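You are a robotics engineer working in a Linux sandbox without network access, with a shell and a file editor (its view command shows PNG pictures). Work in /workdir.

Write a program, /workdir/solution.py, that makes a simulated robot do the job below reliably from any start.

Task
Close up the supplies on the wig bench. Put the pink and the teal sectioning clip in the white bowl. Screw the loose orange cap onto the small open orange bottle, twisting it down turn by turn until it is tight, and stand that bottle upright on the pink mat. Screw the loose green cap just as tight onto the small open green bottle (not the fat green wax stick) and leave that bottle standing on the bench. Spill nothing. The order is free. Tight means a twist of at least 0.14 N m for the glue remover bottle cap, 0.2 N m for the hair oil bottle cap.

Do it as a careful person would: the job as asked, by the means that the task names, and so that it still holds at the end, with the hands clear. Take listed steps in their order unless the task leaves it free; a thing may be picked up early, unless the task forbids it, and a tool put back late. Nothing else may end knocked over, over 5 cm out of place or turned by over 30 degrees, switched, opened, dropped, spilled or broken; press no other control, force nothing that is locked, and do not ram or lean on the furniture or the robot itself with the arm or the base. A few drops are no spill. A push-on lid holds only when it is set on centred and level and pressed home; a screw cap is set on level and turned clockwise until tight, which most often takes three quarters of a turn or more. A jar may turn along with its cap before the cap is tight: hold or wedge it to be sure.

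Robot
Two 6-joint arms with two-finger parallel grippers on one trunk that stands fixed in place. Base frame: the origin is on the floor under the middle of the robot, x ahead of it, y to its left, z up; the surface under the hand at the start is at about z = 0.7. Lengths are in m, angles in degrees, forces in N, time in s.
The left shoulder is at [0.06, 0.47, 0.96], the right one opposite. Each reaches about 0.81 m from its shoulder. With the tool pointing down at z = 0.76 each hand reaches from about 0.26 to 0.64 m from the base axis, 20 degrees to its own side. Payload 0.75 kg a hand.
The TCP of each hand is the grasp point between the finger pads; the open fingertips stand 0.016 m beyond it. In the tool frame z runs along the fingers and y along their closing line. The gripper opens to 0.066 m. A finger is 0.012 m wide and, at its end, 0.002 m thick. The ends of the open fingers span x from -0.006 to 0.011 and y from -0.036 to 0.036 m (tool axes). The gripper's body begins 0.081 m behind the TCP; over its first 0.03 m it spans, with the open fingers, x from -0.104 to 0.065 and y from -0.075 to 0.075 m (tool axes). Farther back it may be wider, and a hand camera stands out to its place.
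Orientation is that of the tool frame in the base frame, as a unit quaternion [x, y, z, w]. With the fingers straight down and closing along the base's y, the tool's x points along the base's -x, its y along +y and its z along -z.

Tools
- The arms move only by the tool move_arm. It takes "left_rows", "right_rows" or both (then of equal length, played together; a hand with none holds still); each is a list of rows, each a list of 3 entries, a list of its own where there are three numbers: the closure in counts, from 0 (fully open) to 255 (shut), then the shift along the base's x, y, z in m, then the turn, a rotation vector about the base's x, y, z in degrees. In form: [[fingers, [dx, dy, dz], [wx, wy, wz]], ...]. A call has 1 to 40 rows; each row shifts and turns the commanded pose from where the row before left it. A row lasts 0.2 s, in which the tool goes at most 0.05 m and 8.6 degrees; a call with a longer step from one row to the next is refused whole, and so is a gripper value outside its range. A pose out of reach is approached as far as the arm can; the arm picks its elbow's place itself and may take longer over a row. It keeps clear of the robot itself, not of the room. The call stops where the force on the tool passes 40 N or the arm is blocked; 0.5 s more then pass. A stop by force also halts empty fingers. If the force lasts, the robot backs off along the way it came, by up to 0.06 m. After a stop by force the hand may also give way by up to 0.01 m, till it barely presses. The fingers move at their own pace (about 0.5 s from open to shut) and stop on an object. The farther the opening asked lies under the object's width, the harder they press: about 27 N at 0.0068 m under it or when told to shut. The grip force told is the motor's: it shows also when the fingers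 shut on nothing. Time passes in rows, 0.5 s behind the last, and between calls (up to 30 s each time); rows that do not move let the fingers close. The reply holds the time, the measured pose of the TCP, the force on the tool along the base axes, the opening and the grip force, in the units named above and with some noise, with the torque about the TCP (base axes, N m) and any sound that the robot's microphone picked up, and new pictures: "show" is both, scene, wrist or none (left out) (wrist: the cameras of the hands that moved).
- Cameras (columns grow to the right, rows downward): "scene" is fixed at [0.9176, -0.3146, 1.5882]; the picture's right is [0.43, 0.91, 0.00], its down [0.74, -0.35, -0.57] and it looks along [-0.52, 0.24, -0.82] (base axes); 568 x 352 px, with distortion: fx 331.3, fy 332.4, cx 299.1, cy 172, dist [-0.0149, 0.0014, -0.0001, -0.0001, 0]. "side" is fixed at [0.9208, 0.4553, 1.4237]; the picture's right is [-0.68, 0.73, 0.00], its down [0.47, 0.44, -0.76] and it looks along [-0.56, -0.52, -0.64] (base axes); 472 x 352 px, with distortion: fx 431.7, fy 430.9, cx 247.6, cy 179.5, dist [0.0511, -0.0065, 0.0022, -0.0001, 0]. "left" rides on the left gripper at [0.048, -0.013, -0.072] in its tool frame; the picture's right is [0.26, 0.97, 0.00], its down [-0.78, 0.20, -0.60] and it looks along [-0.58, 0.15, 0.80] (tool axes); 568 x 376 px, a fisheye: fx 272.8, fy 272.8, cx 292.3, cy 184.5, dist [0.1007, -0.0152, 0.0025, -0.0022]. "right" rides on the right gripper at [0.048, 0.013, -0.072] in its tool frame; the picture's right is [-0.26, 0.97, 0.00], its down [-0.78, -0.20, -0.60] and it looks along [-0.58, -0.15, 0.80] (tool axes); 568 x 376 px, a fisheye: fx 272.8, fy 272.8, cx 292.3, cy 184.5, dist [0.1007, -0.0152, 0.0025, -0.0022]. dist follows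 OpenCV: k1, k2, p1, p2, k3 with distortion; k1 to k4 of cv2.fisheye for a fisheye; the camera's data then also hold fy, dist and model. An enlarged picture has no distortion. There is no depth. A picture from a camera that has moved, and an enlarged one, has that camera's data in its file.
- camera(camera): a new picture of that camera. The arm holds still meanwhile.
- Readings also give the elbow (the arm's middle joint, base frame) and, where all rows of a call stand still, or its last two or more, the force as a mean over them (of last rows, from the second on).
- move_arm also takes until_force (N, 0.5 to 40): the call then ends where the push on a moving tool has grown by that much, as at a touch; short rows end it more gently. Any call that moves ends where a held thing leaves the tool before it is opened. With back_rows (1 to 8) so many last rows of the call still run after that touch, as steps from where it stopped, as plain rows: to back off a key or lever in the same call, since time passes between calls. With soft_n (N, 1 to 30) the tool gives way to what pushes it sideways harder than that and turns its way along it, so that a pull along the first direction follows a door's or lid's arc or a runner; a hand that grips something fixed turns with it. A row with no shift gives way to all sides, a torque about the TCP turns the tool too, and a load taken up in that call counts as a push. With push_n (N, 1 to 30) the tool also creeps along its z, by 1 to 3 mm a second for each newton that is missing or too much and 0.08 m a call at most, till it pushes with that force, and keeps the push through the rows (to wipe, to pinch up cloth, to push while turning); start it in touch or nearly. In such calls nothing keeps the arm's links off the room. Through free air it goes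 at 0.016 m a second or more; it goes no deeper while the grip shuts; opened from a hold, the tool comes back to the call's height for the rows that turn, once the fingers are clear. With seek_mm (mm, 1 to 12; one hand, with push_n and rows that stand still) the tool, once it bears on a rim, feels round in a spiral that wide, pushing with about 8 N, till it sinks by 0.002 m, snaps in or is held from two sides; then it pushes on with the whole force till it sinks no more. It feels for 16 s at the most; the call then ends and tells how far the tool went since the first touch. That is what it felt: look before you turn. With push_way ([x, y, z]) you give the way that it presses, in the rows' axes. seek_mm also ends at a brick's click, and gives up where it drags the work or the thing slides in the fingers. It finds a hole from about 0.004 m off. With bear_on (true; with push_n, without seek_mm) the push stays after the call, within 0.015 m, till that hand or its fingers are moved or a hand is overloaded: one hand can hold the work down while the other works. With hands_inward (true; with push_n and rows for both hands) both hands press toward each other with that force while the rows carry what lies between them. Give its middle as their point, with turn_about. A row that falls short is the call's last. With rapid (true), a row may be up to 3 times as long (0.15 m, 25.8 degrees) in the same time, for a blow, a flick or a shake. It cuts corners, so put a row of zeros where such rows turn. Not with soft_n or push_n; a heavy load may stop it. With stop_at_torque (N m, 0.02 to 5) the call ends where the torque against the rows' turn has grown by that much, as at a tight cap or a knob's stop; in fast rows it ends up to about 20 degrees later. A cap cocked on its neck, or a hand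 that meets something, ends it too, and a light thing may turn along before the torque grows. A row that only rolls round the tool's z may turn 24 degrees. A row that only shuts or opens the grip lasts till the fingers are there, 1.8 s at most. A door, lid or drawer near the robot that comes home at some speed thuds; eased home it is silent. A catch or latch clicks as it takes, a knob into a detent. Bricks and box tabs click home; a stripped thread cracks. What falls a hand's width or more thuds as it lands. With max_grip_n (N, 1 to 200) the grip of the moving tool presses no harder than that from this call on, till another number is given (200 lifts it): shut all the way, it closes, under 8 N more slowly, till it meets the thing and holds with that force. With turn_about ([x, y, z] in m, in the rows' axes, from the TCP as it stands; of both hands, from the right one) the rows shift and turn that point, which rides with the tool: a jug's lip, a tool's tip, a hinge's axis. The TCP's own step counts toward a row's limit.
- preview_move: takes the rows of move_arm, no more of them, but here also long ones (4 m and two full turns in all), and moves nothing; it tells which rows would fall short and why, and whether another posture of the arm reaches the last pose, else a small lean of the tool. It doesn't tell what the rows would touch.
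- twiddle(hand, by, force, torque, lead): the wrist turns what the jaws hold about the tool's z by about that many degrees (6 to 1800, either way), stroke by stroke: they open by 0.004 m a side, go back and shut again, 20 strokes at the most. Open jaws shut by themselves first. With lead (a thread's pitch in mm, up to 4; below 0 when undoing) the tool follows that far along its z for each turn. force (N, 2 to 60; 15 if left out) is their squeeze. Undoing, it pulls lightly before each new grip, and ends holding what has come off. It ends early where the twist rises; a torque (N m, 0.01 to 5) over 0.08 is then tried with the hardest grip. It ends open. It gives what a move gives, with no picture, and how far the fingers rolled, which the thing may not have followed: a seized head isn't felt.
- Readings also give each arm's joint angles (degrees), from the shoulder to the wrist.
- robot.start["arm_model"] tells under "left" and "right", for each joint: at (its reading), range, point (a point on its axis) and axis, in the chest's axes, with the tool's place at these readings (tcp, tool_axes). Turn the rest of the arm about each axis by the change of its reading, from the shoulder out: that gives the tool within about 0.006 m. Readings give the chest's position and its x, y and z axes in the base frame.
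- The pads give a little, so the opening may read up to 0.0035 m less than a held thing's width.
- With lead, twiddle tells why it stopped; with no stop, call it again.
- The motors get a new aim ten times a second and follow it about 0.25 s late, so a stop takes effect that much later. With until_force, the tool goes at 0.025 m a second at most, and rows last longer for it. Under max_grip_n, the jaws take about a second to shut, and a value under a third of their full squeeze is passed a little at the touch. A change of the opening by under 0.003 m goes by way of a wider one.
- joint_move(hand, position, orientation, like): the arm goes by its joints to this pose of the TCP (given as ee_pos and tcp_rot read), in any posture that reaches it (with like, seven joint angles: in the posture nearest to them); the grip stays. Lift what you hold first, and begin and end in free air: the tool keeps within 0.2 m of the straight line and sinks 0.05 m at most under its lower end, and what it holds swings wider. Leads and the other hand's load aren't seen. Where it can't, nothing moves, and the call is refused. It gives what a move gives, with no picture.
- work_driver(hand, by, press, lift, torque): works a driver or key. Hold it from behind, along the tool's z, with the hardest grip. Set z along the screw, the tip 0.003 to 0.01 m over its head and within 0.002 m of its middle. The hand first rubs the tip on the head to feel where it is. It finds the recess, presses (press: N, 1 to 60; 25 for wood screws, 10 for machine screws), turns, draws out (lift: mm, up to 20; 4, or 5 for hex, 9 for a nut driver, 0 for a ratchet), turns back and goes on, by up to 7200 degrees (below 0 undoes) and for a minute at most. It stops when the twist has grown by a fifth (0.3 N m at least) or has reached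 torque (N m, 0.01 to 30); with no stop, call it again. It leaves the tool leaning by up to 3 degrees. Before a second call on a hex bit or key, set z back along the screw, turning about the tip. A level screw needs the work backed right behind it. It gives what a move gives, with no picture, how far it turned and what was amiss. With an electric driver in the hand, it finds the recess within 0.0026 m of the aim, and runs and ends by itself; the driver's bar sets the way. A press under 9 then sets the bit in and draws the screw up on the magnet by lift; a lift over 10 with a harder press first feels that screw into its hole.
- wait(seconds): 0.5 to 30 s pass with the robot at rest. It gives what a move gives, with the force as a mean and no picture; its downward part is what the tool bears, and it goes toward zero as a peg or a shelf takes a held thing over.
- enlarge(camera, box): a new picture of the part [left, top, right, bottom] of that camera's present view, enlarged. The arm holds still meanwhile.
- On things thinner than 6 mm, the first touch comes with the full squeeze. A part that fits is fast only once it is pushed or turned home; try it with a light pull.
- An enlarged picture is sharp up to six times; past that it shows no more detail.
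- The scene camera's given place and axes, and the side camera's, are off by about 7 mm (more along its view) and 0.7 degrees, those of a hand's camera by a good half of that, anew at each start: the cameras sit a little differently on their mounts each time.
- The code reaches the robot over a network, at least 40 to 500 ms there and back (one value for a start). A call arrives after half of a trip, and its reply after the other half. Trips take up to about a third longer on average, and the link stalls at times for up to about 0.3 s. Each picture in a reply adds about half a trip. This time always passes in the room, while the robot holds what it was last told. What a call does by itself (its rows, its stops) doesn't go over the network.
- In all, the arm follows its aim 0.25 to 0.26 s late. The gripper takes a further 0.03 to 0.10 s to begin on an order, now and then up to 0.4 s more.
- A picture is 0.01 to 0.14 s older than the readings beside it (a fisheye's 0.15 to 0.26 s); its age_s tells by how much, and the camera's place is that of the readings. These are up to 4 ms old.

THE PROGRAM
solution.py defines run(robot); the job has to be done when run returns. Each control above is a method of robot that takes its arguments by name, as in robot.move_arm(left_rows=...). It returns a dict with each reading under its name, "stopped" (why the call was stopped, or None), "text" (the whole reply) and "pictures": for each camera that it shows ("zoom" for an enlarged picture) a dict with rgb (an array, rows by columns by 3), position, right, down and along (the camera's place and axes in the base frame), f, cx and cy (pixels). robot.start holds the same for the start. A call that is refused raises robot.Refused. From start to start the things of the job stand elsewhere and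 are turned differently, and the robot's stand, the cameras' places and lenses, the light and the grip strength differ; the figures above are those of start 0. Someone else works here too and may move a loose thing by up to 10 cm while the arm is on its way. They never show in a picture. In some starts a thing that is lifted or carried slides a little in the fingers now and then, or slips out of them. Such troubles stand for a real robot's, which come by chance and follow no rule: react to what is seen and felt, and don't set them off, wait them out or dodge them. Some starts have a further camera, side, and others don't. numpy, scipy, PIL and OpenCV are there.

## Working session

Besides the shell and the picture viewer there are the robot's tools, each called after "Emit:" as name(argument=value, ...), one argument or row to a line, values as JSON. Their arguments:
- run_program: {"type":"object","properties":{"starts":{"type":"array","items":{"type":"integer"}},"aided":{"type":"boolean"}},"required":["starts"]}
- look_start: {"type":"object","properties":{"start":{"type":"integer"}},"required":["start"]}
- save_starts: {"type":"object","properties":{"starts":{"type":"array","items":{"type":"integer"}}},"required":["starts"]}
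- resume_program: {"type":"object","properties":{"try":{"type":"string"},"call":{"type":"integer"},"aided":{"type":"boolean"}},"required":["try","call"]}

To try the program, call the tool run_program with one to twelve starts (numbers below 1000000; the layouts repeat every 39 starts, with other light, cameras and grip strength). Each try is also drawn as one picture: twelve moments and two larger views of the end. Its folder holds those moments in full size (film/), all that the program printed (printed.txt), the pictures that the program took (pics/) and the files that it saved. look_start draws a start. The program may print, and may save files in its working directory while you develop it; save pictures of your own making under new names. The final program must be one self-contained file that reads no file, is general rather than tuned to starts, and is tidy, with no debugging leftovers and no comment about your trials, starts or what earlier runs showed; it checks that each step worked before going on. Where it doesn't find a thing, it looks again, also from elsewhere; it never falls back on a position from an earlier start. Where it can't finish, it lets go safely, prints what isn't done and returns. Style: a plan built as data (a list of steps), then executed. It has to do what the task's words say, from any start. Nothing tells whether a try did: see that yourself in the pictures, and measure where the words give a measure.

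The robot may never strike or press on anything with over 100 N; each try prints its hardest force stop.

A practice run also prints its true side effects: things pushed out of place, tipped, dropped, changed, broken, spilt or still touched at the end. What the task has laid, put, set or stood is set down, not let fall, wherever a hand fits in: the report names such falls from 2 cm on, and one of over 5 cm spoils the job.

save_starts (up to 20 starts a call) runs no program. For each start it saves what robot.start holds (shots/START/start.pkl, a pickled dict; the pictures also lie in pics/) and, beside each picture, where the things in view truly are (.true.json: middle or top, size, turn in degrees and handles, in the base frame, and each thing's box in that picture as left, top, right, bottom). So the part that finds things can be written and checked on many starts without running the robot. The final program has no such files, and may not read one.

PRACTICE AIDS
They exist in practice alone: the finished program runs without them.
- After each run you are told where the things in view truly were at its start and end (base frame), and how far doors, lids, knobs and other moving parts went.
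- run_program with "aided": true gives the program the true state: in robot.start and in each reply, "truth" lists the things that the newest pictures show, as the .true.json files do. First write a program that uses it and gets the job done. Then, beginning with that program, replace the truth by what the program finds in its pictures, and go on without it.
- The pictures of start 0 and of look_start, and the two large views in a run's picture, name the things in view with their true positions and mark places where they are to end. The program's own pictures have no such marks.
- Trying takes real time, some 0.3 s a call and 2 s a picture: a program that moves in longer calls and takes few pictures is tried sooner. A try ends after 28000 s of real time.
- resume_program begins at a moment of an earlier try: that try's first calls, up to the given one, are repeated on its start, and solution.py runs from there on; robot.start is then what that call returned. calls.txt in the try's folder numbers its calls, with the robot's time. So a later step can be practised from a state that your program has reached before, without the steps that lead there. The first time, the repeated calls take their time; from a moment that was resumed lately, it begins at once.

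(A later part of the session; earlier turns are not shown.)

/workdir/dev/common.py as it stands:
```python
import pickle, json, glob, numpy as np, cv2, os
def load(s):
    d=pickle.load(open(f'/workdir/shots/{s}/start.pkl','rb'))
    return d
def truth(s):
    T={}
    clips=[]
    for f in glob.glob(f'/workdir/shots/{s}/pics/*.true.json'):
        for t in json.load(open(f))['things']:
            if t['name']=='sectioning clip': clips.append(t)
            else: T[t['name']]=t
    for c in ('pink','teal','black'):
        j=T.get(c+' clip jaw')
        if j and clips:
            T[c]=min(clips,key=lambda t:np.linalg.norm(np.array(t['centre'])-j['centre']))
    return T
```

```bash
cd /workdir; python3 - <<'E'
import sys; sys.path.insert(0,'/workdir/dev')
from common import *
for s in range(40):
    T=truth(s); d=load(s); P=d['pictures']
    print(s,len(P),P['scene']['position'],P['scene']['f'],P['scene']['rgb'].shape[:2],P['side']['position'],P['side']['f'],P['left']['f'],P['left']['cx'],d['left_ee_pos'],d['right_ee_pos'],d['chest position'][2],{tuple(T[n]['size']) for n in ('tint bowl','glue remover bottle','hair oil bottle cap','pink') if n in T}-{(0.132, 0.129, 0.057),(0.034, 0.034, 0.093),(0.024, 0.024, 0.016),(0.11, 0.015, 0.01)},T['tint bowl']['foot_top_z'][0], T['pink']['centre'][2],T['pink']['tilt'],T['teal']['centre'][2],T['teal']['tilt'])
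seen=set()
for s in range(40):
    for n,t in truth(s).items():
        if n not in seen: seen.add(n); print(s,t)
for k in range(4):
  for cam in ('scene','side'):
    ims=[]
    for s in range(k*12,min(k*12+12,40)):
        im=load(s)['pictures'][cam]['rgb'][:,:,::-1].copy()
        cv2.putText(im,str(s),(5,25),0,0.9,(0,255,255),2); ims.append(im)
    while len(ims)%3: ims.append(ims[-1]*0)
    cv2.imwrite(f'view/{cam}{k}.png',np.vstack([np.hstack(ims[i:i+3]) for i in range(0,len(ims),3)]))
E
```

```text
0 4 [ 0.9176 -0.3146  1.5882] 331.3 (352, 568) [0.9208 0.4553 1.4237] 431.7 272.8 292.3 [0.3656, 0.2029, 1.0338] [0.3363, -0.1098, 1.0271] 0.9601 set() 0.7 0.705 0 0.705 0
1 4 [ 0.3383 -0.9547  1.7259] 483.6 (352, 568) [ 0.8456 -0.4872  1.5196] 326.3 272.8 292.3 [0.3516, 0.2269, 1.0455] [0.278, -0.084, 1.0498] 0.96 set() 0.7 0.705 0 0.705 0
2 4 [ 0.9535 -0.4197  1.424 ] 352.2 (352, 568) [0.9332 0.3641 1.5066] 482.9 272.8 292.3 [0.412, 0.3153, 0.984] [0.2902, -0.0151, 1.0567] 0.9598 set() 0.7 0.705 0 0.705 0
3 4 [ 0.7291 -0.6402  1.456 ] 367.1 (352, 568) [0.8381 0.6018 1.4259] 473.1 272.8 292.3 [0.3514, 0.2264, 0.9854] [0.2863, -0.0456, 1.0263] 0.9601 set() 0.7 0.705 0 0.705 0
4 4 [ 0.7598 -0.8068  1.6318] 312.7 (352, 568) [1.0898 0.1562 1.4191] 401.5 272.8 292.3 [0.2875, -0.0345, 0.98] [0.3358, -0.3854, 1.0417] 0.96 set() 0.7 0.705 0 0.705 0
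5 4 [ 0.7896 -0.5504  1.4995] 338.0 (352, 568) [0.8746 0.367  1.6272] 482.9 272.8 292.3 [0.461, 0.3013, 1.0031] [0.3434, -0.0838, 0.9803] 0.9602 set() 0.7 0.705 0 0.705 0
6 4 [ 0.9938 -0.4891  1.3638] 359.9 (352, 568) [1.2171 0.0544 1.8209] 482.9 272.8 292.3 [0.4315, 0.2154, 0.9682] [0.284, -0.058, 1.0717] 0.9599 set() 0.7 0.705 0 0.705 0
7 4 [ 0.9642 -0.3279  1.4287] 398.4 (352, 568) [1.43   0.1997 1.638 ] 470.2 272.8 292.3 [0.4101, 0.4361, 1.0676] [0.2877, 0.0279, 0.9761] 0.9601 set() 0.7 0.705 0 0.705 0
8 4 [1.0178 0.1811 1.4307] 483.6 (352, 568) [ 0.4044 -1.1242  1.5025] 386.6 272.8 292.3 [0.2899, -0.0031, 1.0061] [0.3142, -0.4248, 1.02] 0.9599 set() 0.7 0.705 0 0.705 0
9 4 [ 0.6759 -0.7586  1.3273] 371.1 (352, 568) [ 1.03   -0.2837  1.473 ] 345.9 272.8 292.3 [0.3522, 0.2258, 0.9952] [0.3474, -0.0683, 1.0016] 0.9602 set() 0.7 0.705 0 0.705 0
10 4 [0.9234 0.5507 1.8658] 483.6 (352, 568) [ 0.6518 -0.7144  1.4279] 358.9 272.8 292.3 [0.3942, 0.2214, 0.995] [0.3407, -0.0948, 0.9726] 0.96 set() 0.7 0.705 0 0.705 0
11 4 [-0.082   0.471   1.5695] 483.6 (352, 568) [ 0.8164 -0.4509  1.5687] 340.7 272.8 292.3 [0.4474, 0.3023, 1.0197] [0.3425, -0.0904, 1.0209] 0.96 set() 0.7 0.705 0 0.705 0
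12 4 [ 1.0746 -0.2002  1.4752] 367.1 (352, 568) [0.8559 0.58   1.4758] 440.9 272.8 292.3 [0.3903, 0.261, 1.0522] [0.2771, -0.0851, 1.0599] 0.9599 set() 0.7 0.705 0 0.705 0
13 4 [ 0.9425 -0.5104  1.4048] 348.3 (352, 568) [1.0252 0.2803 1.4631] 482.9 272.8 292.3 [0.3171, 0.1577, 1.0719] [0.3998, -0.1212, 0.9678] 0.9601 set() 0.7 0.705 0 0.705 0
14 4 [ 1.2066 -0.5455  1.441 ] 412.1 (352, 568) [ 0.2476 -1.1578  1.4414] 402.6 272.8 292.3 [0.2871, -0.0347, 0.9415] [0.2572, -0.3863, 1.0081] 0.9601 set() 0.7 0.705 0 0.705 0
15 4 [0.9777 0.31   1.9249] 483.6 (352, 568) [ 1.1812 -0.2639  1.8374] 474.5 272.8 292.3 [0.333, 0.1205, 1.0013] [0.3749, -0.1856, 1.0197] 0.96 set() 0.7 0.705 0 0.705 0
16 4 [ 0.8604 -0.5119  1.6137] 432.9 (352, 568) [0.7913 0.4561 1.4084] 482.9 272.8 292.3 [0.3538, 0.0215, 1.0008] [0.3075, -0.3191, 0.9731] 0.9598 set() 0.7 0.705 0 0.705 0
17 4 [ 0.6421 -0.571   1.5726] 346.3 (352, 568) [ 1.1887 -0.2832  1.8284] 465.8 272.8 292.3 [0.3631, 0.2079, 0.9893] [0.287, -0.0429, 1.0697] 0.96 set() 0.7 0.705 0 0.705 0
18 4 [ 1.076  -0.3641  1.3629] 380.3 (352, 568) [0.7433 0.6616 1.3634] 482.9 272.8 292.3 [0.3186, 0.155, 1.0395] [0.3414, -0.0926, 0.9788] 0.9602 set() 0.7 0.705 0 0.705 0
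19 4 [ 0.8132 -0.3427  1.6187] 349.1 (352, 568) [ 1.2345 -0.6382  2.1681] 482.9 272.8 292.3 [0.3662, 0.2023, 1.0101] [0.3425, -0.0884, 0.9873] 0.9599 set() 0.7 0.705 0 0.705 0
20 4 [ 0.9049 -0.4556  1.4956] 354.2 (352, 568) [0.6136 0.6831 1.496 ] 473.1 272.8 292.3 [0.3145, 0.1627, 1.0543] [0.3307, -0.1263, 1.0259] 0.9599 set() 0.7 0.705 0 0.705 0
21 4 [ 0.9642 -0.5076  1.3854] 365.7 (352, 568) [0.9092 0.577  1.3859] 477.0 272.8 292.3 [0.3827, 0.2545, 1.0156] [0.3467, -0.0731, 1.0141] 0.9599 set() 0.7 0.705 0 0.705 0
22 4 [0.7362 0.7082 1.3884] 483.6 (352, 568) [ 1.2274 -0.4605  1.7199] 482.9 272.8 292.3 [0.3475, 0.2331, 1.0589] [0.339, -0.1027, 0.9845] 0.96 set() 0.7 0.705 0 0.705 0
23 4 [ 0.9693 -0.0467  1.5748] 394.0 (352, 568) [ 0.6685 -0.7225  1.4676] 353.5 272.8 292.3 [0.374, 0.1876, 0.9736] [0.2748, -0.0924, 1.0587] 0.9599 set() 0.7 0.705 0 0.705 0
24 4 [ 0.6282 -0.9415  1.3785] 376.1 (352, 568) [0.8215 0.1525 1.6134] 482.9 272.8 292.3 [0.354, 0.0145, 0.9876] [0.3033, -0.3309, 1.0197] 0.96 set() 0.7 0.705 0 0.705 0
25 4 [ 0.973  -0.1453  1.5894] 351.6 (352, 568) [ 0.7979 -0.7279  1.8496] 472.5 272.8 292.3 [0.441, 0.2573, 0.9843] [0.2778, -0.0828, 1.0447] 0.9598 set() 0.7 0.705 0 0.705 0
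26 4 [ 0.8565 -0.3377  1.5806] 354.6 (352, 568) [0.1382 0.6871 1.3348] 482.9 272.8 292.3 [0.3295, 0.1308, 1.045] [0.3374, -0.1059, 0.9963] 0.96 set() 0.7 0.705 0 0.705 0
27 4 [1.1671 0.5915 1.5998] 483.6 (352, 568) [ 0.9997 -0.4184  1.4029] 349.4 272.8 292.3 [0.3197, 0.153, 1.0413] [0.3239, -0.1425, 1.0352] 0.9599 set() 0.7 0.705 0 0.705 0
28 4 [ 0.9198 -0.6293  1.356 ] 356.8 (352, 568) [ 1.2164 -0.9376  2.0227] 482.9 272.8 292.3 [0.3738, 0.1871, 0.9734] [0.3299, -0.1277, 0.9829] 0.9599 set() 0.7 0.705 0 0.705 0
29 4 [ 0.9065 -0.8341  1.69  ] 483.6 (352, 568) [0.9733 0.3614 1.4684] 482.9 272.8 292.3 [0.3506, 0.2288, 1.0646] [0.3468, -0.072, 1.0184] 0.96 set() 0.7 0.705 0 0.705 0
30 4 [ 0.6191 -0.673   1.5241] 354.3 (352, 568) [1.1751 0.2458 1.8054] 482.9 272.8 292.3 [0.346, 0.0762, 0.998] [0.345, -0.2357, 1.053] 0.9601 set() 0.7 0.705 0 0.705 0
31 4 [ 1.0852 -0.04    1.5183] 417.6 (352, 568) [ 0.3332 -0.7273  1.5184] 428.9 272.8 292.3 [0.3685, 0.198, 1.0346] [0.3333, -0.1196, 1.0104] 0.96 set() 0.7 0.705 0 0.705 0
32 4 [1.0321 0.1326 1.5788] 322.0 (352, 568) [ 0.9998 -0.468   1.8727] 482.9 272.8 292.3 [0.4003, 0.4375, 0.9913] [0.2891, 0.0032, 0.9422] 0.9599 set() 0.7 0.705 0 0.705 0
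33 4 [ 0.5411 -0.7853  1.3876] 390.7 (352, 568) [ 0.9238 -0.1206  1.6061] 347.9 272.8 292.3 [0.3634, 0.2075, 1.0045] [0.3304, -0.1275, 1.0237] 0.9602 set() 0.7 0.705 0 0.705 0
34 4 [1.0346 0.1898 1.5227] 483.6 (352, 568) [ 0.5135 -0.5319  1.638 ] 400.0 272.8 292.3 [0.3668, 0.2013, 1.0397] [0.2874, -0.0378, 1.0573] 0.9601 set() 0.7 0.705 0 0.705 0
35 4 [ 0.9576 -0.1181  1.6122] 374.0 (352, 568) [ 0.4948 -0.7335  1.4226] 384.4 272.8 292.3 [0.4451, 0.3302, 1.024] [0.3484, -0.0613, 1.0009] 0.96 set() 0.7 0.705 0 0.705 0
36 4 [0.8414 0.3337 1.5531] 483.6 (352, 568) [1.1877 0.6178 2.1599] 482.9 272.8 292.3 [0.3858, 0.1615, 0.9705] [0.402, -0.2435, 1.0132] 0.96 set() 0.7 0.705 0 0.705 0
37 4 [ 0.8292 -0.6485  1.3639] 354.8 (352, 568) [0.2078 0.7565 1.3644] 482.9 272.8 292.3 [0.3657, 0.2031, 1.0062] [0.2777, -0.084, 1.0498] 0.9601 set() 0.7 0.705 0 0.705 0
38 4 [ 0.9124 -0.133   1.6279] 367.5 (352, 568) [0.0057 0.323  1.6283] 482.9 272.8 292.3 [0.4623, 0.2953, 0.9866] [0.3447, -0.0799, 1.0063] 0.96 set() 0.7 0.705 0 0.705 0
39 4 [ 0.9091 -0.5345  1.4682] 356.6 (352, 568) [1.0123 0.2635 1.4688] 471.0 272.8 292.3 [0.3753, 0.1845, 0.9811] [0.3303, -0.1286, 1.0585] 0.96 set() 0.7 0.705 0 0.705 0
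0 {'name': 'tint bowl', 'centre': [0.267, -0.042, 0.729], 'size': [0.132, 0.129, 0.057], 'yaw': -1.0, 'tilt': 0, 'foot_top_z': [0.7, 0.757], 'box': [52, -129, 194, 11]}
0 {'name': 'glue remover bottle', 'centre': [0.525, 0.075, 0.746], 'size': [0.034, 0.034, 0.093], 'yaw': 12.0, 'tilt': 0, 'foot_top_z': [0.7, 0.793]}
0 {'name': 'heat mat', 'top': [0.63, -0.17, 0.703], 'size': [0.31, 0.116], 'yaw': 82.0}
0 {'name': 'hair oil bottle', 'centre': [0.445, 0.014, 0.746], 'size': [0.034, 0.034, 0.093], 'yaw': 90.0, 'tilt': 0, 'foot_top_z': [0.7, 0.793], 'box': [123, 59, 171, 95]}
0 {'name': 'pink clip jaw', 'centre': [0.275, 0.185, 0.712], 'handles': [[0.23, 0.162, 0.721]], 'moves': 'turns', 'axis': [0.44, -0.9, 0.0], 'pivot': [0.253, 0.174, 0.71], 'now': -0.0, 'shut_open': [0.0, 28.0], 'box': [288, -63, 311, 23]}
0 {'name': 'teal clip jaw', 'centre': [0.384, -0.233, 0.712], 'handles': [[0.382, -0.283, 0.721]], 'moves': 'turns', 'axis': [1.0, -0.03, 0.0], 'pivot': [0.383, -0.257, 0.71], 'now': -0.0, 'shut_open': [0.0, 28.0], 'box': [-1, -13, 69, 44]}
0 {'name': 'black clip jaw', 'centre': [0.518, 0.31, 0.712], 'handles': [[0.468, 0.31, 0.721]], 'moves': 'turns', 'axis': [-0.02, -1.0, 0.0], 'pivot': [0.494, 0.31, 0.71], 'now': -0.0, 'shut_open': [0.0, 28.0], 'box': [314, 134, 347, 187]}
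0 {'name': 'wax stick cap', 'centre': [0.66, 0.28, 0.806], 'size': [0.049, 0.049, 0.034], 'yaw': -78.0, 'tilt': 0, 'foot_top_z': [0.789, 0.823], 'box': [272, 240, 303, 274]}
0 {'name': 'hot comb cord', 'centre': [0.47, -0.325, 0.717], 'corners': [[0.55, -0.652, 0.788], [0.466, -0.093, 0.703], [0.431, -0.104, 0.703], [0.55, -0.652, 0.788]], 'top_z': 0.81, 'box': [-45, -18, 119, 113]}
0 {'name': 'glue remover bottle cap', 'centre': [0.59, 0.13, 0.708], 'size': [0.024, 0.024, 0.016], 'yaw': -90.0, 'tilt': 0, 'foot_top_z': [0.7, 0.716], 'box': [209, 162, 225, 177]}
0 {'name': 'green hair wax stick', 'centre': [0.66, 0.28, 0.758], 'size': [0.046, 0.046, 0.093], 'yaw': -78.0, 'tilt': 0, 'foot_top_z': [0.712, 0.805], 'box': [274, 211, 302, 246]}
0 {'name': 'hair oil bottle cap', 'centre': [0.58, 0.05, 0.708], 'size': [0.024, 0.024, 0.016], 'yaw': -90.0, 'tilt': 0, 'foot_top_z': [0.7, 0.716]}
0 {'name': 'hot comb dial', 'centre': [0.501, -0.375, 0.732], 'handles': [[0.501, -0.375, 0.735]], 'moves': 'turns', 'axis': [-0.01, -0.01, -1.0], 'pivot': [0.501, -0.375, 0.731], 'now': 0.0, 'shut_open': [0.0, 240.0], 'box': [-26, 70, -12, 86]}
0 {'name': 'sectioning clip', 'centre': [0.275, 0.185, 0.705], 'size': [0.11, 0.015, 0.01], 'yaw': 26.0, 'tilt': 0, 'foot_top_z': [0.7, 0.71], 'box': [347, 218, 357, 254]}
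0 {'name': 'sectioning clip', 'centre': [0.384, -0.232, 0.705], 'size': [0.11, 0.015, 0.01], 'yaw': 88.0, 'tilt': 0, 'foot_top_z': [0.7, 0.71], 'box': [177, 168, 206, 188]}
0 {'name': 'sectioning clip', 'centre': [0.519, 0.31, 0.705], 'size': [0.11, 0.015, 0.01], 'yaw': -1.0, 'tilt': 0, 'foot_top_z': [0.7, 0.71], 'box': [332, 327, 358, 359]}
2 {'name': 'green wax stick twist base', 'centre': [0.61, 0.33, 0.706], 'handles': [[0.61, 0.33, 0.705]], 'moves': 'turns', 'axis': [0.0, 0.0, 1.0], 'pivot': [0.61, 0.33, 0.705], 'now': -0.0, 'shut_open': [0.0, 540.0], 'box': [250, 164, 278, 175]}
2 {'name': 'lace glue bottle cap', 'centre': [0.65, 0.5, 0.788], 'size': [0.024, 0.024, 0.016], 'yaw': -95.0, 'tilt': 0, 'foot_top_z': [0.78, 0.796], 'box': [355, 242, 373, 260]}
2 {'name': 'tint brush', 'centre': [0.433, 0.575, 0.703], 'size': [0.21, 0.038, 0.006], 'yaw': -87.0, 'tilt': 0, 'foot_top_z': [0.7, 0.706], 'box': [387, 84, 502, 134]}
6 {'name': 'tail comb', 'centre': [0.635, 0.512, 0.702], 'size': [0.225, 0.025, 0.004], 'yaw': -90.0, 'tilt': 0, 'foot_top_z': [0.7, 0.705], 'box': [352, 207, 373, 223]}
7 {'name': 'spray trigger', 'centre': [0.439, 0.712, 0.847], 'handles': [[0.443, 0.71, 0.833]], 'moves': 'turns', 'axis': [0.42, 0.91, 0.0], 'pivot': [0.434, 0.714, 0.873], 'now': -0.0, 'shut_open': [0.0, 22.0], 'box': [455, 146, 480, 160]}
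13 {'name': 'electric hot comb', 'centre': [0.509, -0.344, 0.716], 'size': [0.287, 0.06, 0.037], 'yaw': -90.0, 'tilt': 5, 'foot_top_z': [0.692, 0.741], 'box': [-31, 57, 91, 130]}
13 {'name': 'silicone heat mat', 'centre': [0.63, -0.12, 0.701], 'size': [0.32, 0.12, 0.003], 'yaw': 82.0, 'tilt': 0, 'foot_top_z': [0.7, 0.703], 'box': [177, 163, 199, 203]}
14 {'name': 'sponge', 'centre': [0.615, 0.15, 0.716], 'corners': [[0.649, 0.108, 0.703], [0.641, 0.197, 0.703], [0.581, 0.192, 0.717], [0.589, 0.103, 0.729]], 'top_z': 0.732, 'box': [318, 248, 378, 286]}
```

View /workdir/view/scene0.png

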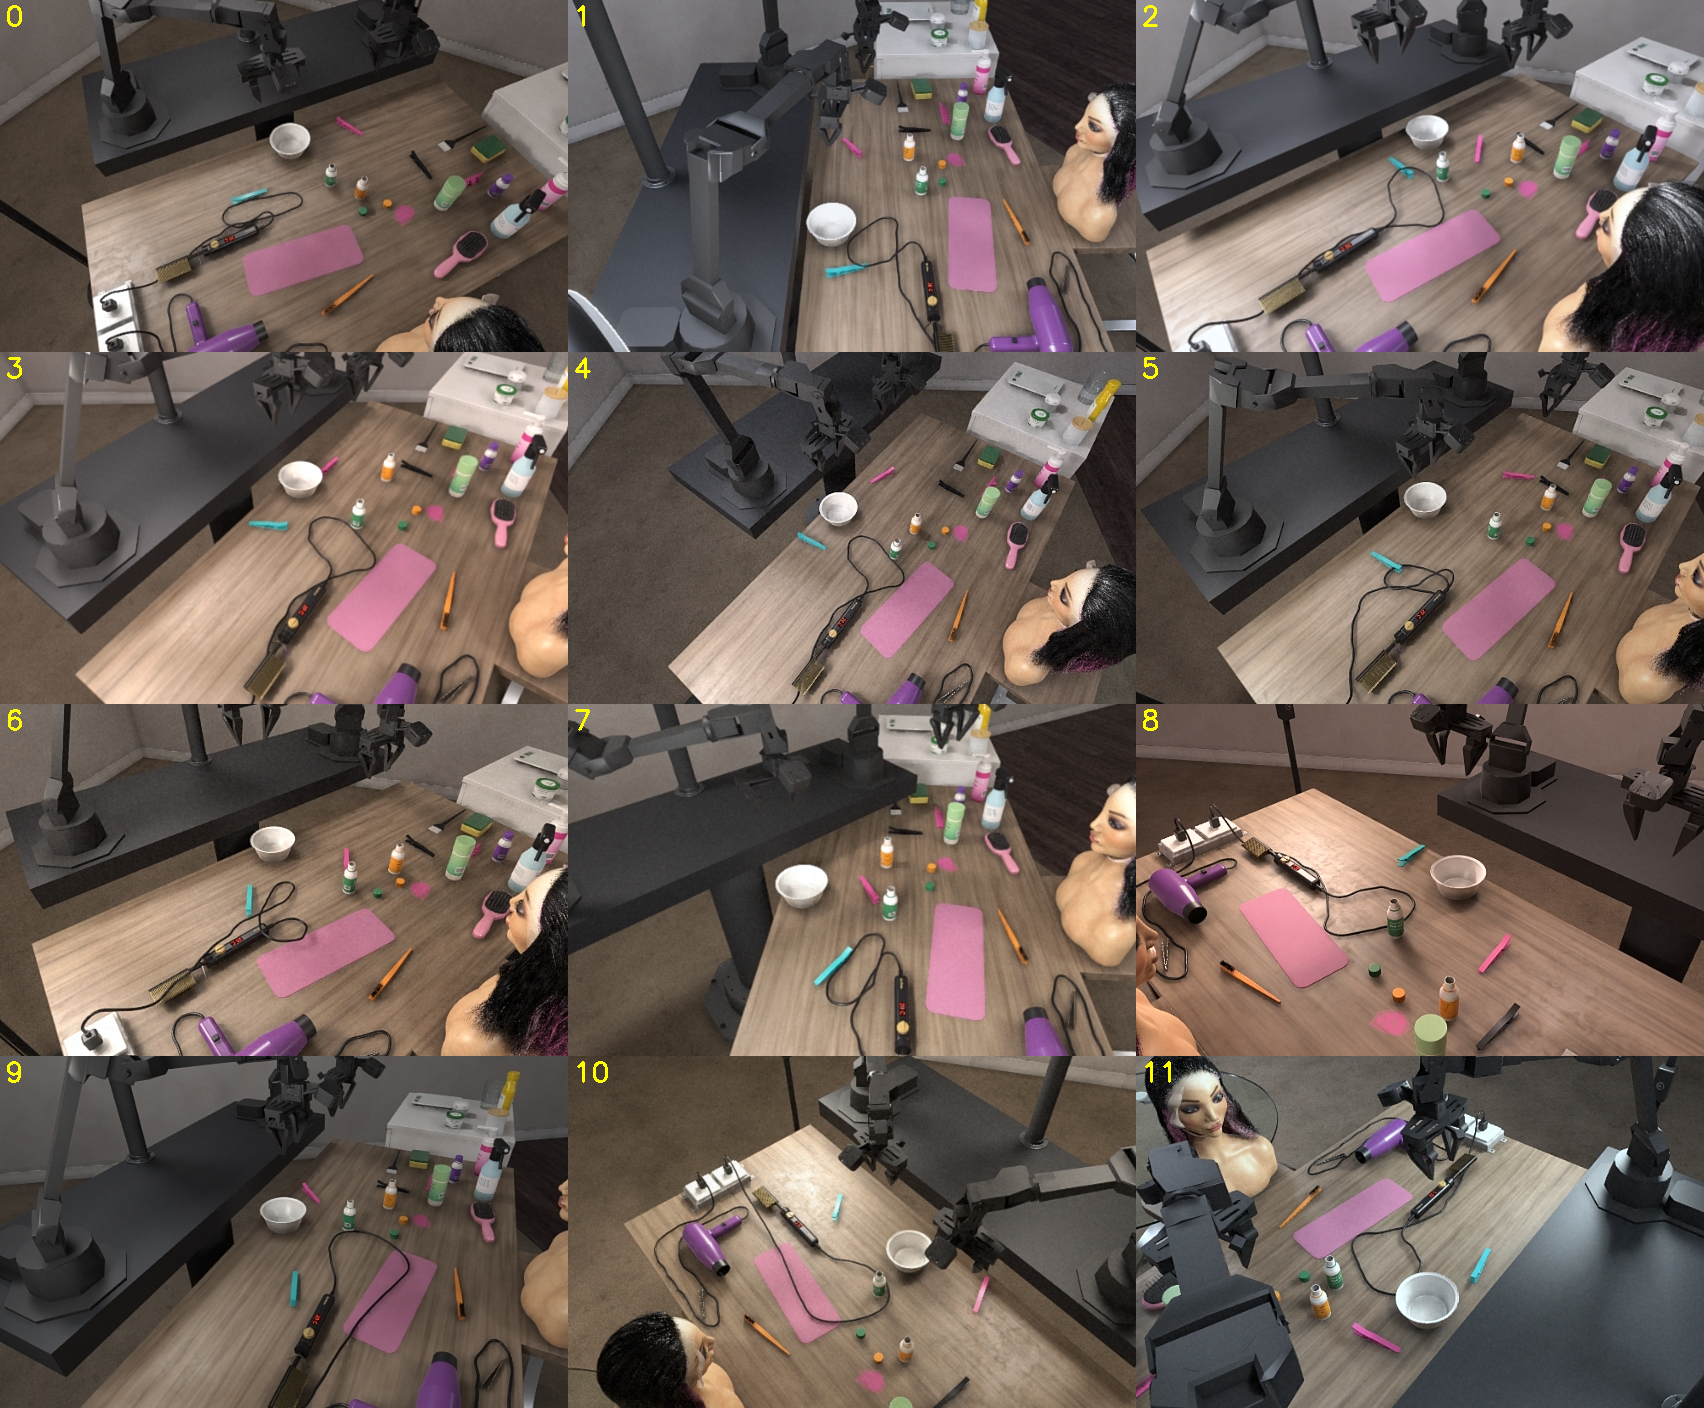

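View /workdir/view/scene1.png

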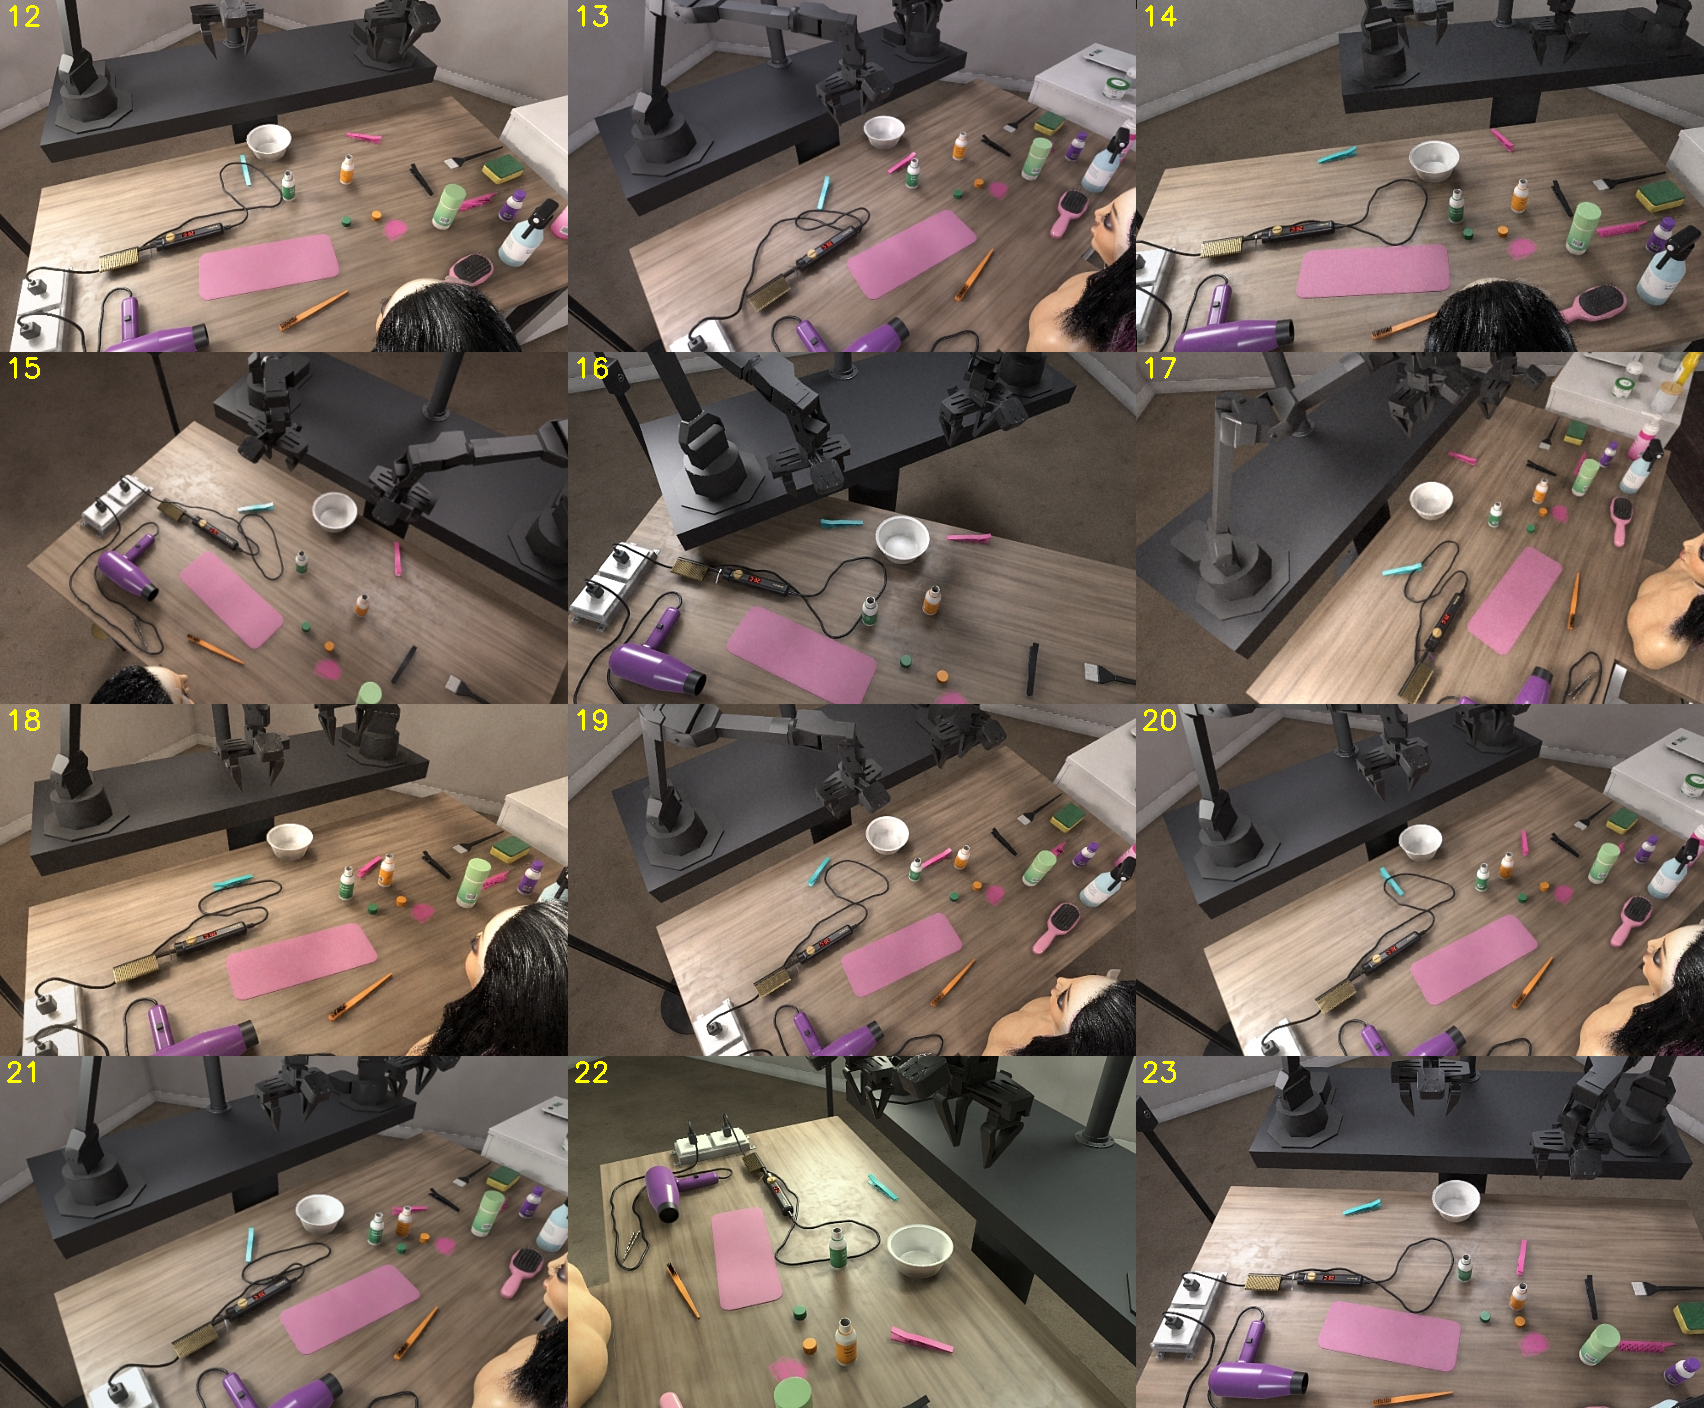

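View /workdir/view/scene2.png

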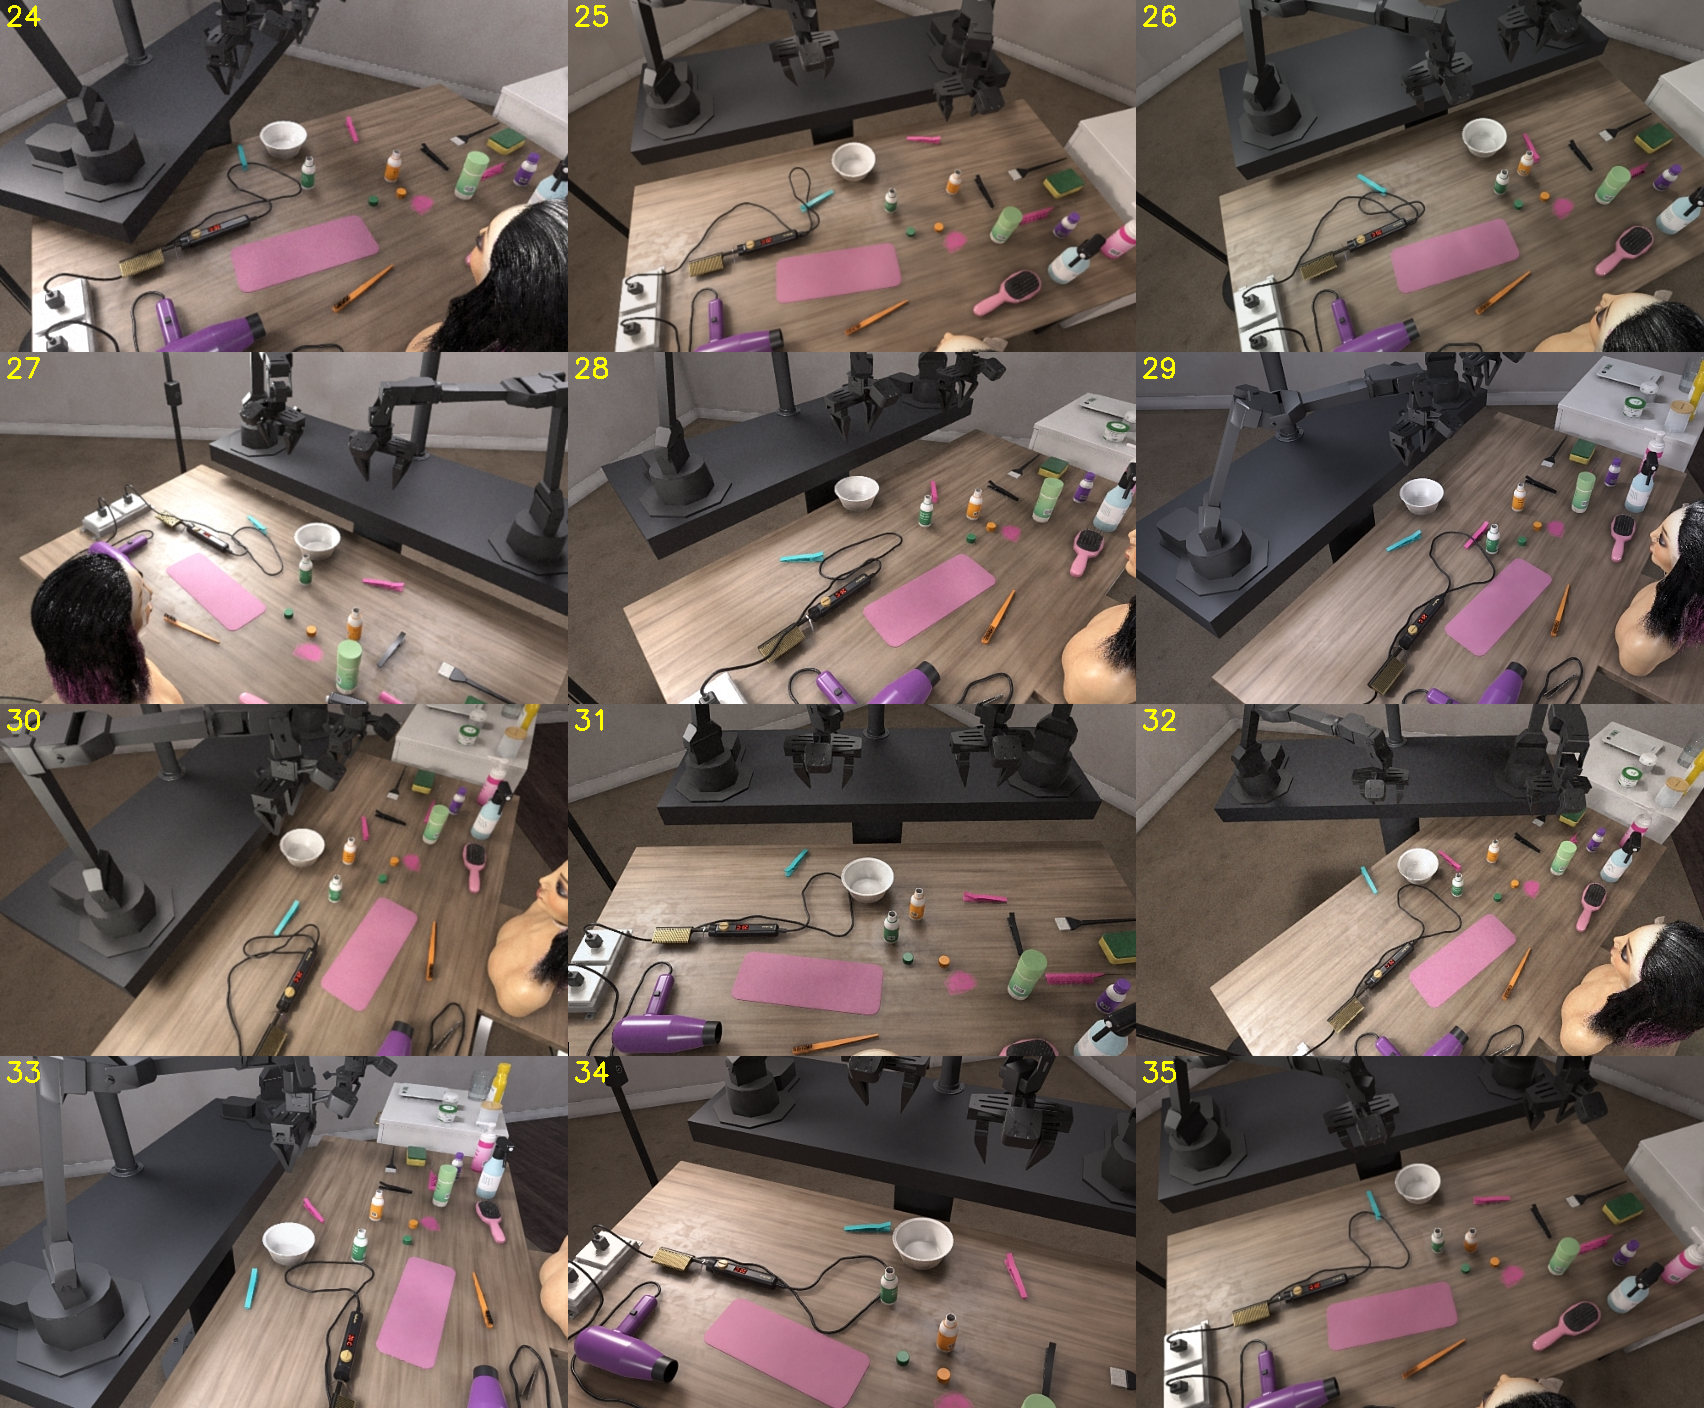

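```bash
cd /workdir; python3 - <<'E'
import sys; sys.path.insert(0,'/workdir/dev')
from common import *
ims=[]
for s in (2,12,20):
    P=load(s)['pictures']
    ims.append(np.hstack([P['left']['rgb'][:,:,::-1],P['right']['rgb'][:,:,::-1]]))
cv2.imwrite('view/a.png',np.vstack(ims))
E
```

```text
(no output)
```

View /workdir/view/a.png

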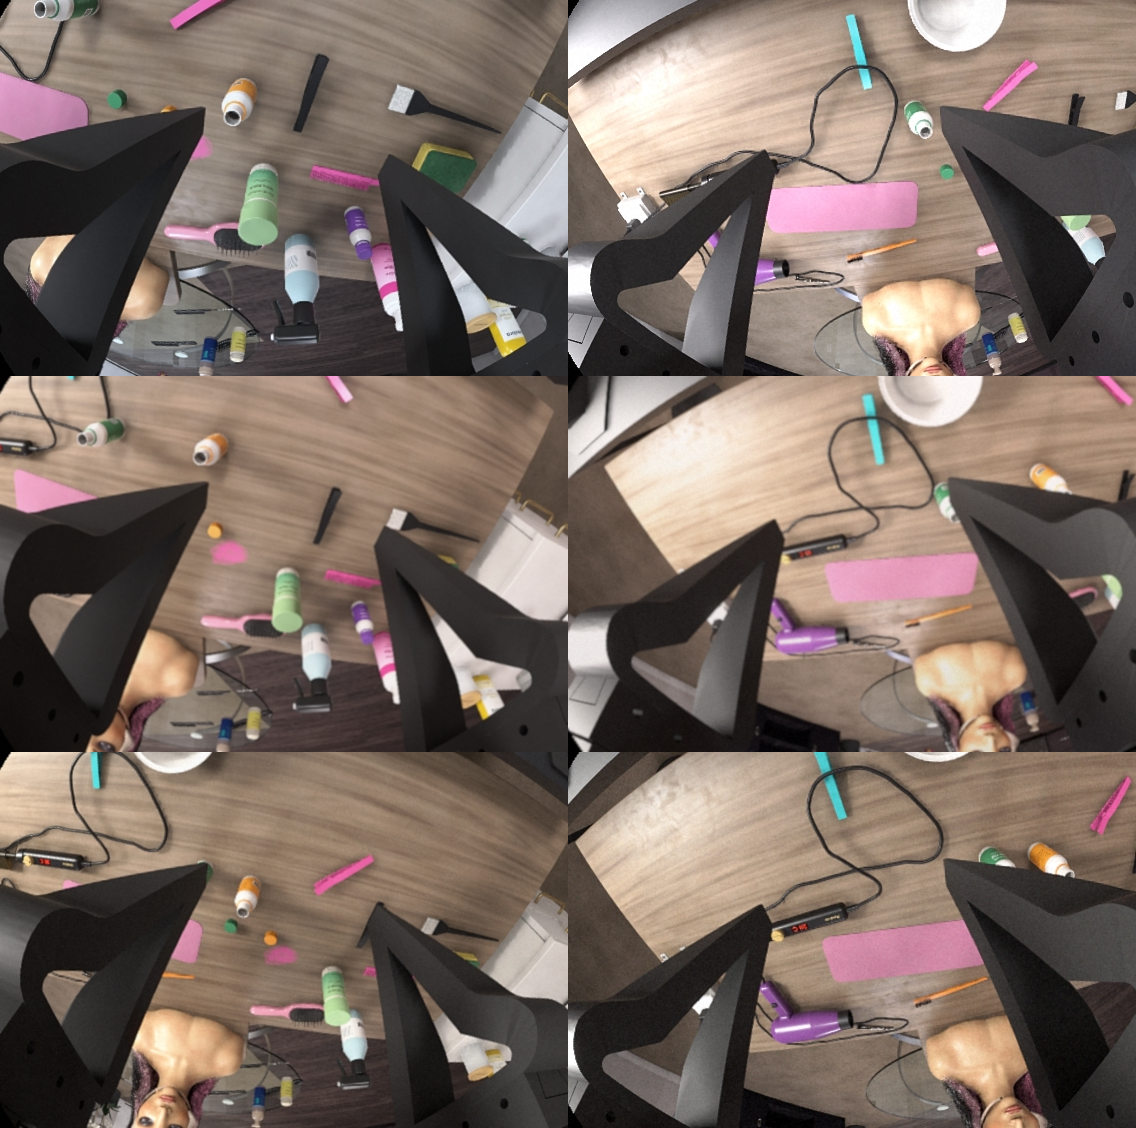

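```bash
cd /workdir; cat > dev/lib0.py <<'E'
import pickle, time, numpy as np, cv2
from scipy.spatial.transform import Rotation as Rot
np.set_printoptions(precision=4, suppress=True, linewidth=160)
DOWN = Rot.from_matrix(np.diag([-1., 1., -1.]))
def rz(a): return Rot.from_rotvec([0, 0, a], degrees=True)
class X:
    def __init__(s, robot):
        s.r = robot; s.last = robot.start; s.log = [('start', {}, robot.start)]
        s.grip = {'left': 0, 'right': 0}; s.T = {}
        s.note(robot.start)
    def note(s, d):
        for t in d.get('truth', []) or []: s.T[t['name']] = t
    def call(s, name, **k):
        try: d = getattr(s.r, name)(**k)
        except s.r.Refused as e:
            print('REFUSED', name, e); return None
        s.log.append((name, k, d)); s.note(d)
        if 'left_ee_pos' in d: s.last = d
        return d
    def pose(s, h): return np.array(s.last[h + '_ee_pos']), Rot.from_quat(s.last[h + '_tcp_rot'])
    def rel(s, h, dp, dw=(0, 0, 0), step=0.03, still=0, turn=7, **k):
        dp = np.array(dp, float); dw = np.array(dw, float)
        n = int(max(1, np.ceil(np.linalg.norm(dp) / step), np.ceil(np.linalg.norm(dw) / turn)))
        rows = [[s.grip[h], (dp / n).tolist(), (dw / n).tolist()]] * n + [[s.grip[h], [0, 0, 0], [0, 0, 0]]] * still
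        return s.call('move_arm', **{h + '_rows': rows}, **k)
    def go(s, h, p, R=None, **k):
        p0, R0 = s.pose(h); R = R or R0
        d = s.rel(h, np.array(p) - p0, (R * R0.inv()).as_rotvec(degrees=True), **k)
        p1, R1 = s.pose(h)
        print(len(s.log) - 1, 'go', h, np.array(p), 'err mm', ((p1 - p) * 1e3).round(1), 'deg', (R1 * R.inv()).as_rotvec(degrees=True).round(1), 'F', s.last[h + '_ft_force'], 'M', s.last[h + '_moment'], 't', s.last['clock'], d and d['stopped'])
        return d
    def show(s, h, tag=''):
        p, R = s.pose(h); d = s.last
        print(len(s.log) - 1, tag, h, p, (R * DOWN.inv()).as_rotvec(degrees=True).round(1), 'F', d[h + '_ft_force'], 'M', d[h + '_moment'], 'w', d[h + '_width'], d[h + '_gripper_force'], 'q', d[h + '_joint angles'], 't', d['clock'], d['stopped'])
    def save(s): pickle.dump(s.log, open('log.pkl', 'wb'))
E
cat dev/lib0.py > solution.py; cat >> solution.py <<'E'
def run(robot):
    x = X(robot)
    try: body(x)
    finally: x.save()
def body(x):
    print(list(x.T))
    d = x.call('wait', seconds=0.5); print(d['text']); print(list(d))
    x.show('left')
    for i in range(2):
        x.rel('left', [0, 0, 0]); x.show('left', 'zero')
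    d = x.rel('left', [0.05, 0, -0.05]); x.show('left', '+50 0 -50'); print(d['text'])
    for i in range(2):
        x.rel('left', [0, 0, 0]); x.show('left', 'zero')
    for v in [[1,0,0]]*6+[[-1,0,0]]*8+[[0,1,0]]*6+[[0,-1,0]]*8+[[0,0,2]]*6+[[0,0,-2]]*6:
        x.rel('left', np.array(v)*1e-3); x.show('left', str(v))
    x.go('left', [0.52, 0.1, 0.95], DOWN, show='wrist')
    x.go('left', [0.525, 0.075, 0.86], DOWN, show='wrist')
    x.go('left', [0.525, 0.075, 0.83], DOWN, show='both')
    d = x.call('enlarge', camera='left', box=[200, 40, 400, 200]); print(d['text'], {k: (v if k != 'rgb' else v.shape) for k, v in d['pictures']['zoom'].items()})
    d = x.call('enlarge', camera='scene', box=[315, 160, 410, 219]); print(d['text'], {k: (v if k != 'rgb' else v.shape) for k, v in d['pictures']['zoom'].items()})
    x.call('enlarge', camera='side', box=[170, 120, 330, 330])
    x.go('left', [0.59, 0.13, 0.85], rz(-35) * DOWN, show='wrist')
    x.go('left', [0.59, 0.13, 0.78], rz(-35) * DOWN, show='wrist')
    x.go('left', [0.59, 0.13, 0.95], rz(-35) * DOWN)
    R = rz(50) * Rot.from_rotvec([0, -70, 0], degrees=True) * DOWN
    d = x.call('preview_move', right_rows=[[0, (np.array([0.445, 0.014, 0.75]) - x.pose('right')[0]).tolist(), (R * x.pose('right')[1].inv()).as_rotvec(degrees=True).tolist()]]); print(d)
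    x.go('right', [0.42, -0.05, 0.87], R, show='both')
    x.call('enlarge', camera='scene', box=[180, 60, 400, 200])
    x.call('enlarge', camera='side', box=[50, 20, 330, 230])
E
```

```text
(no output)
```

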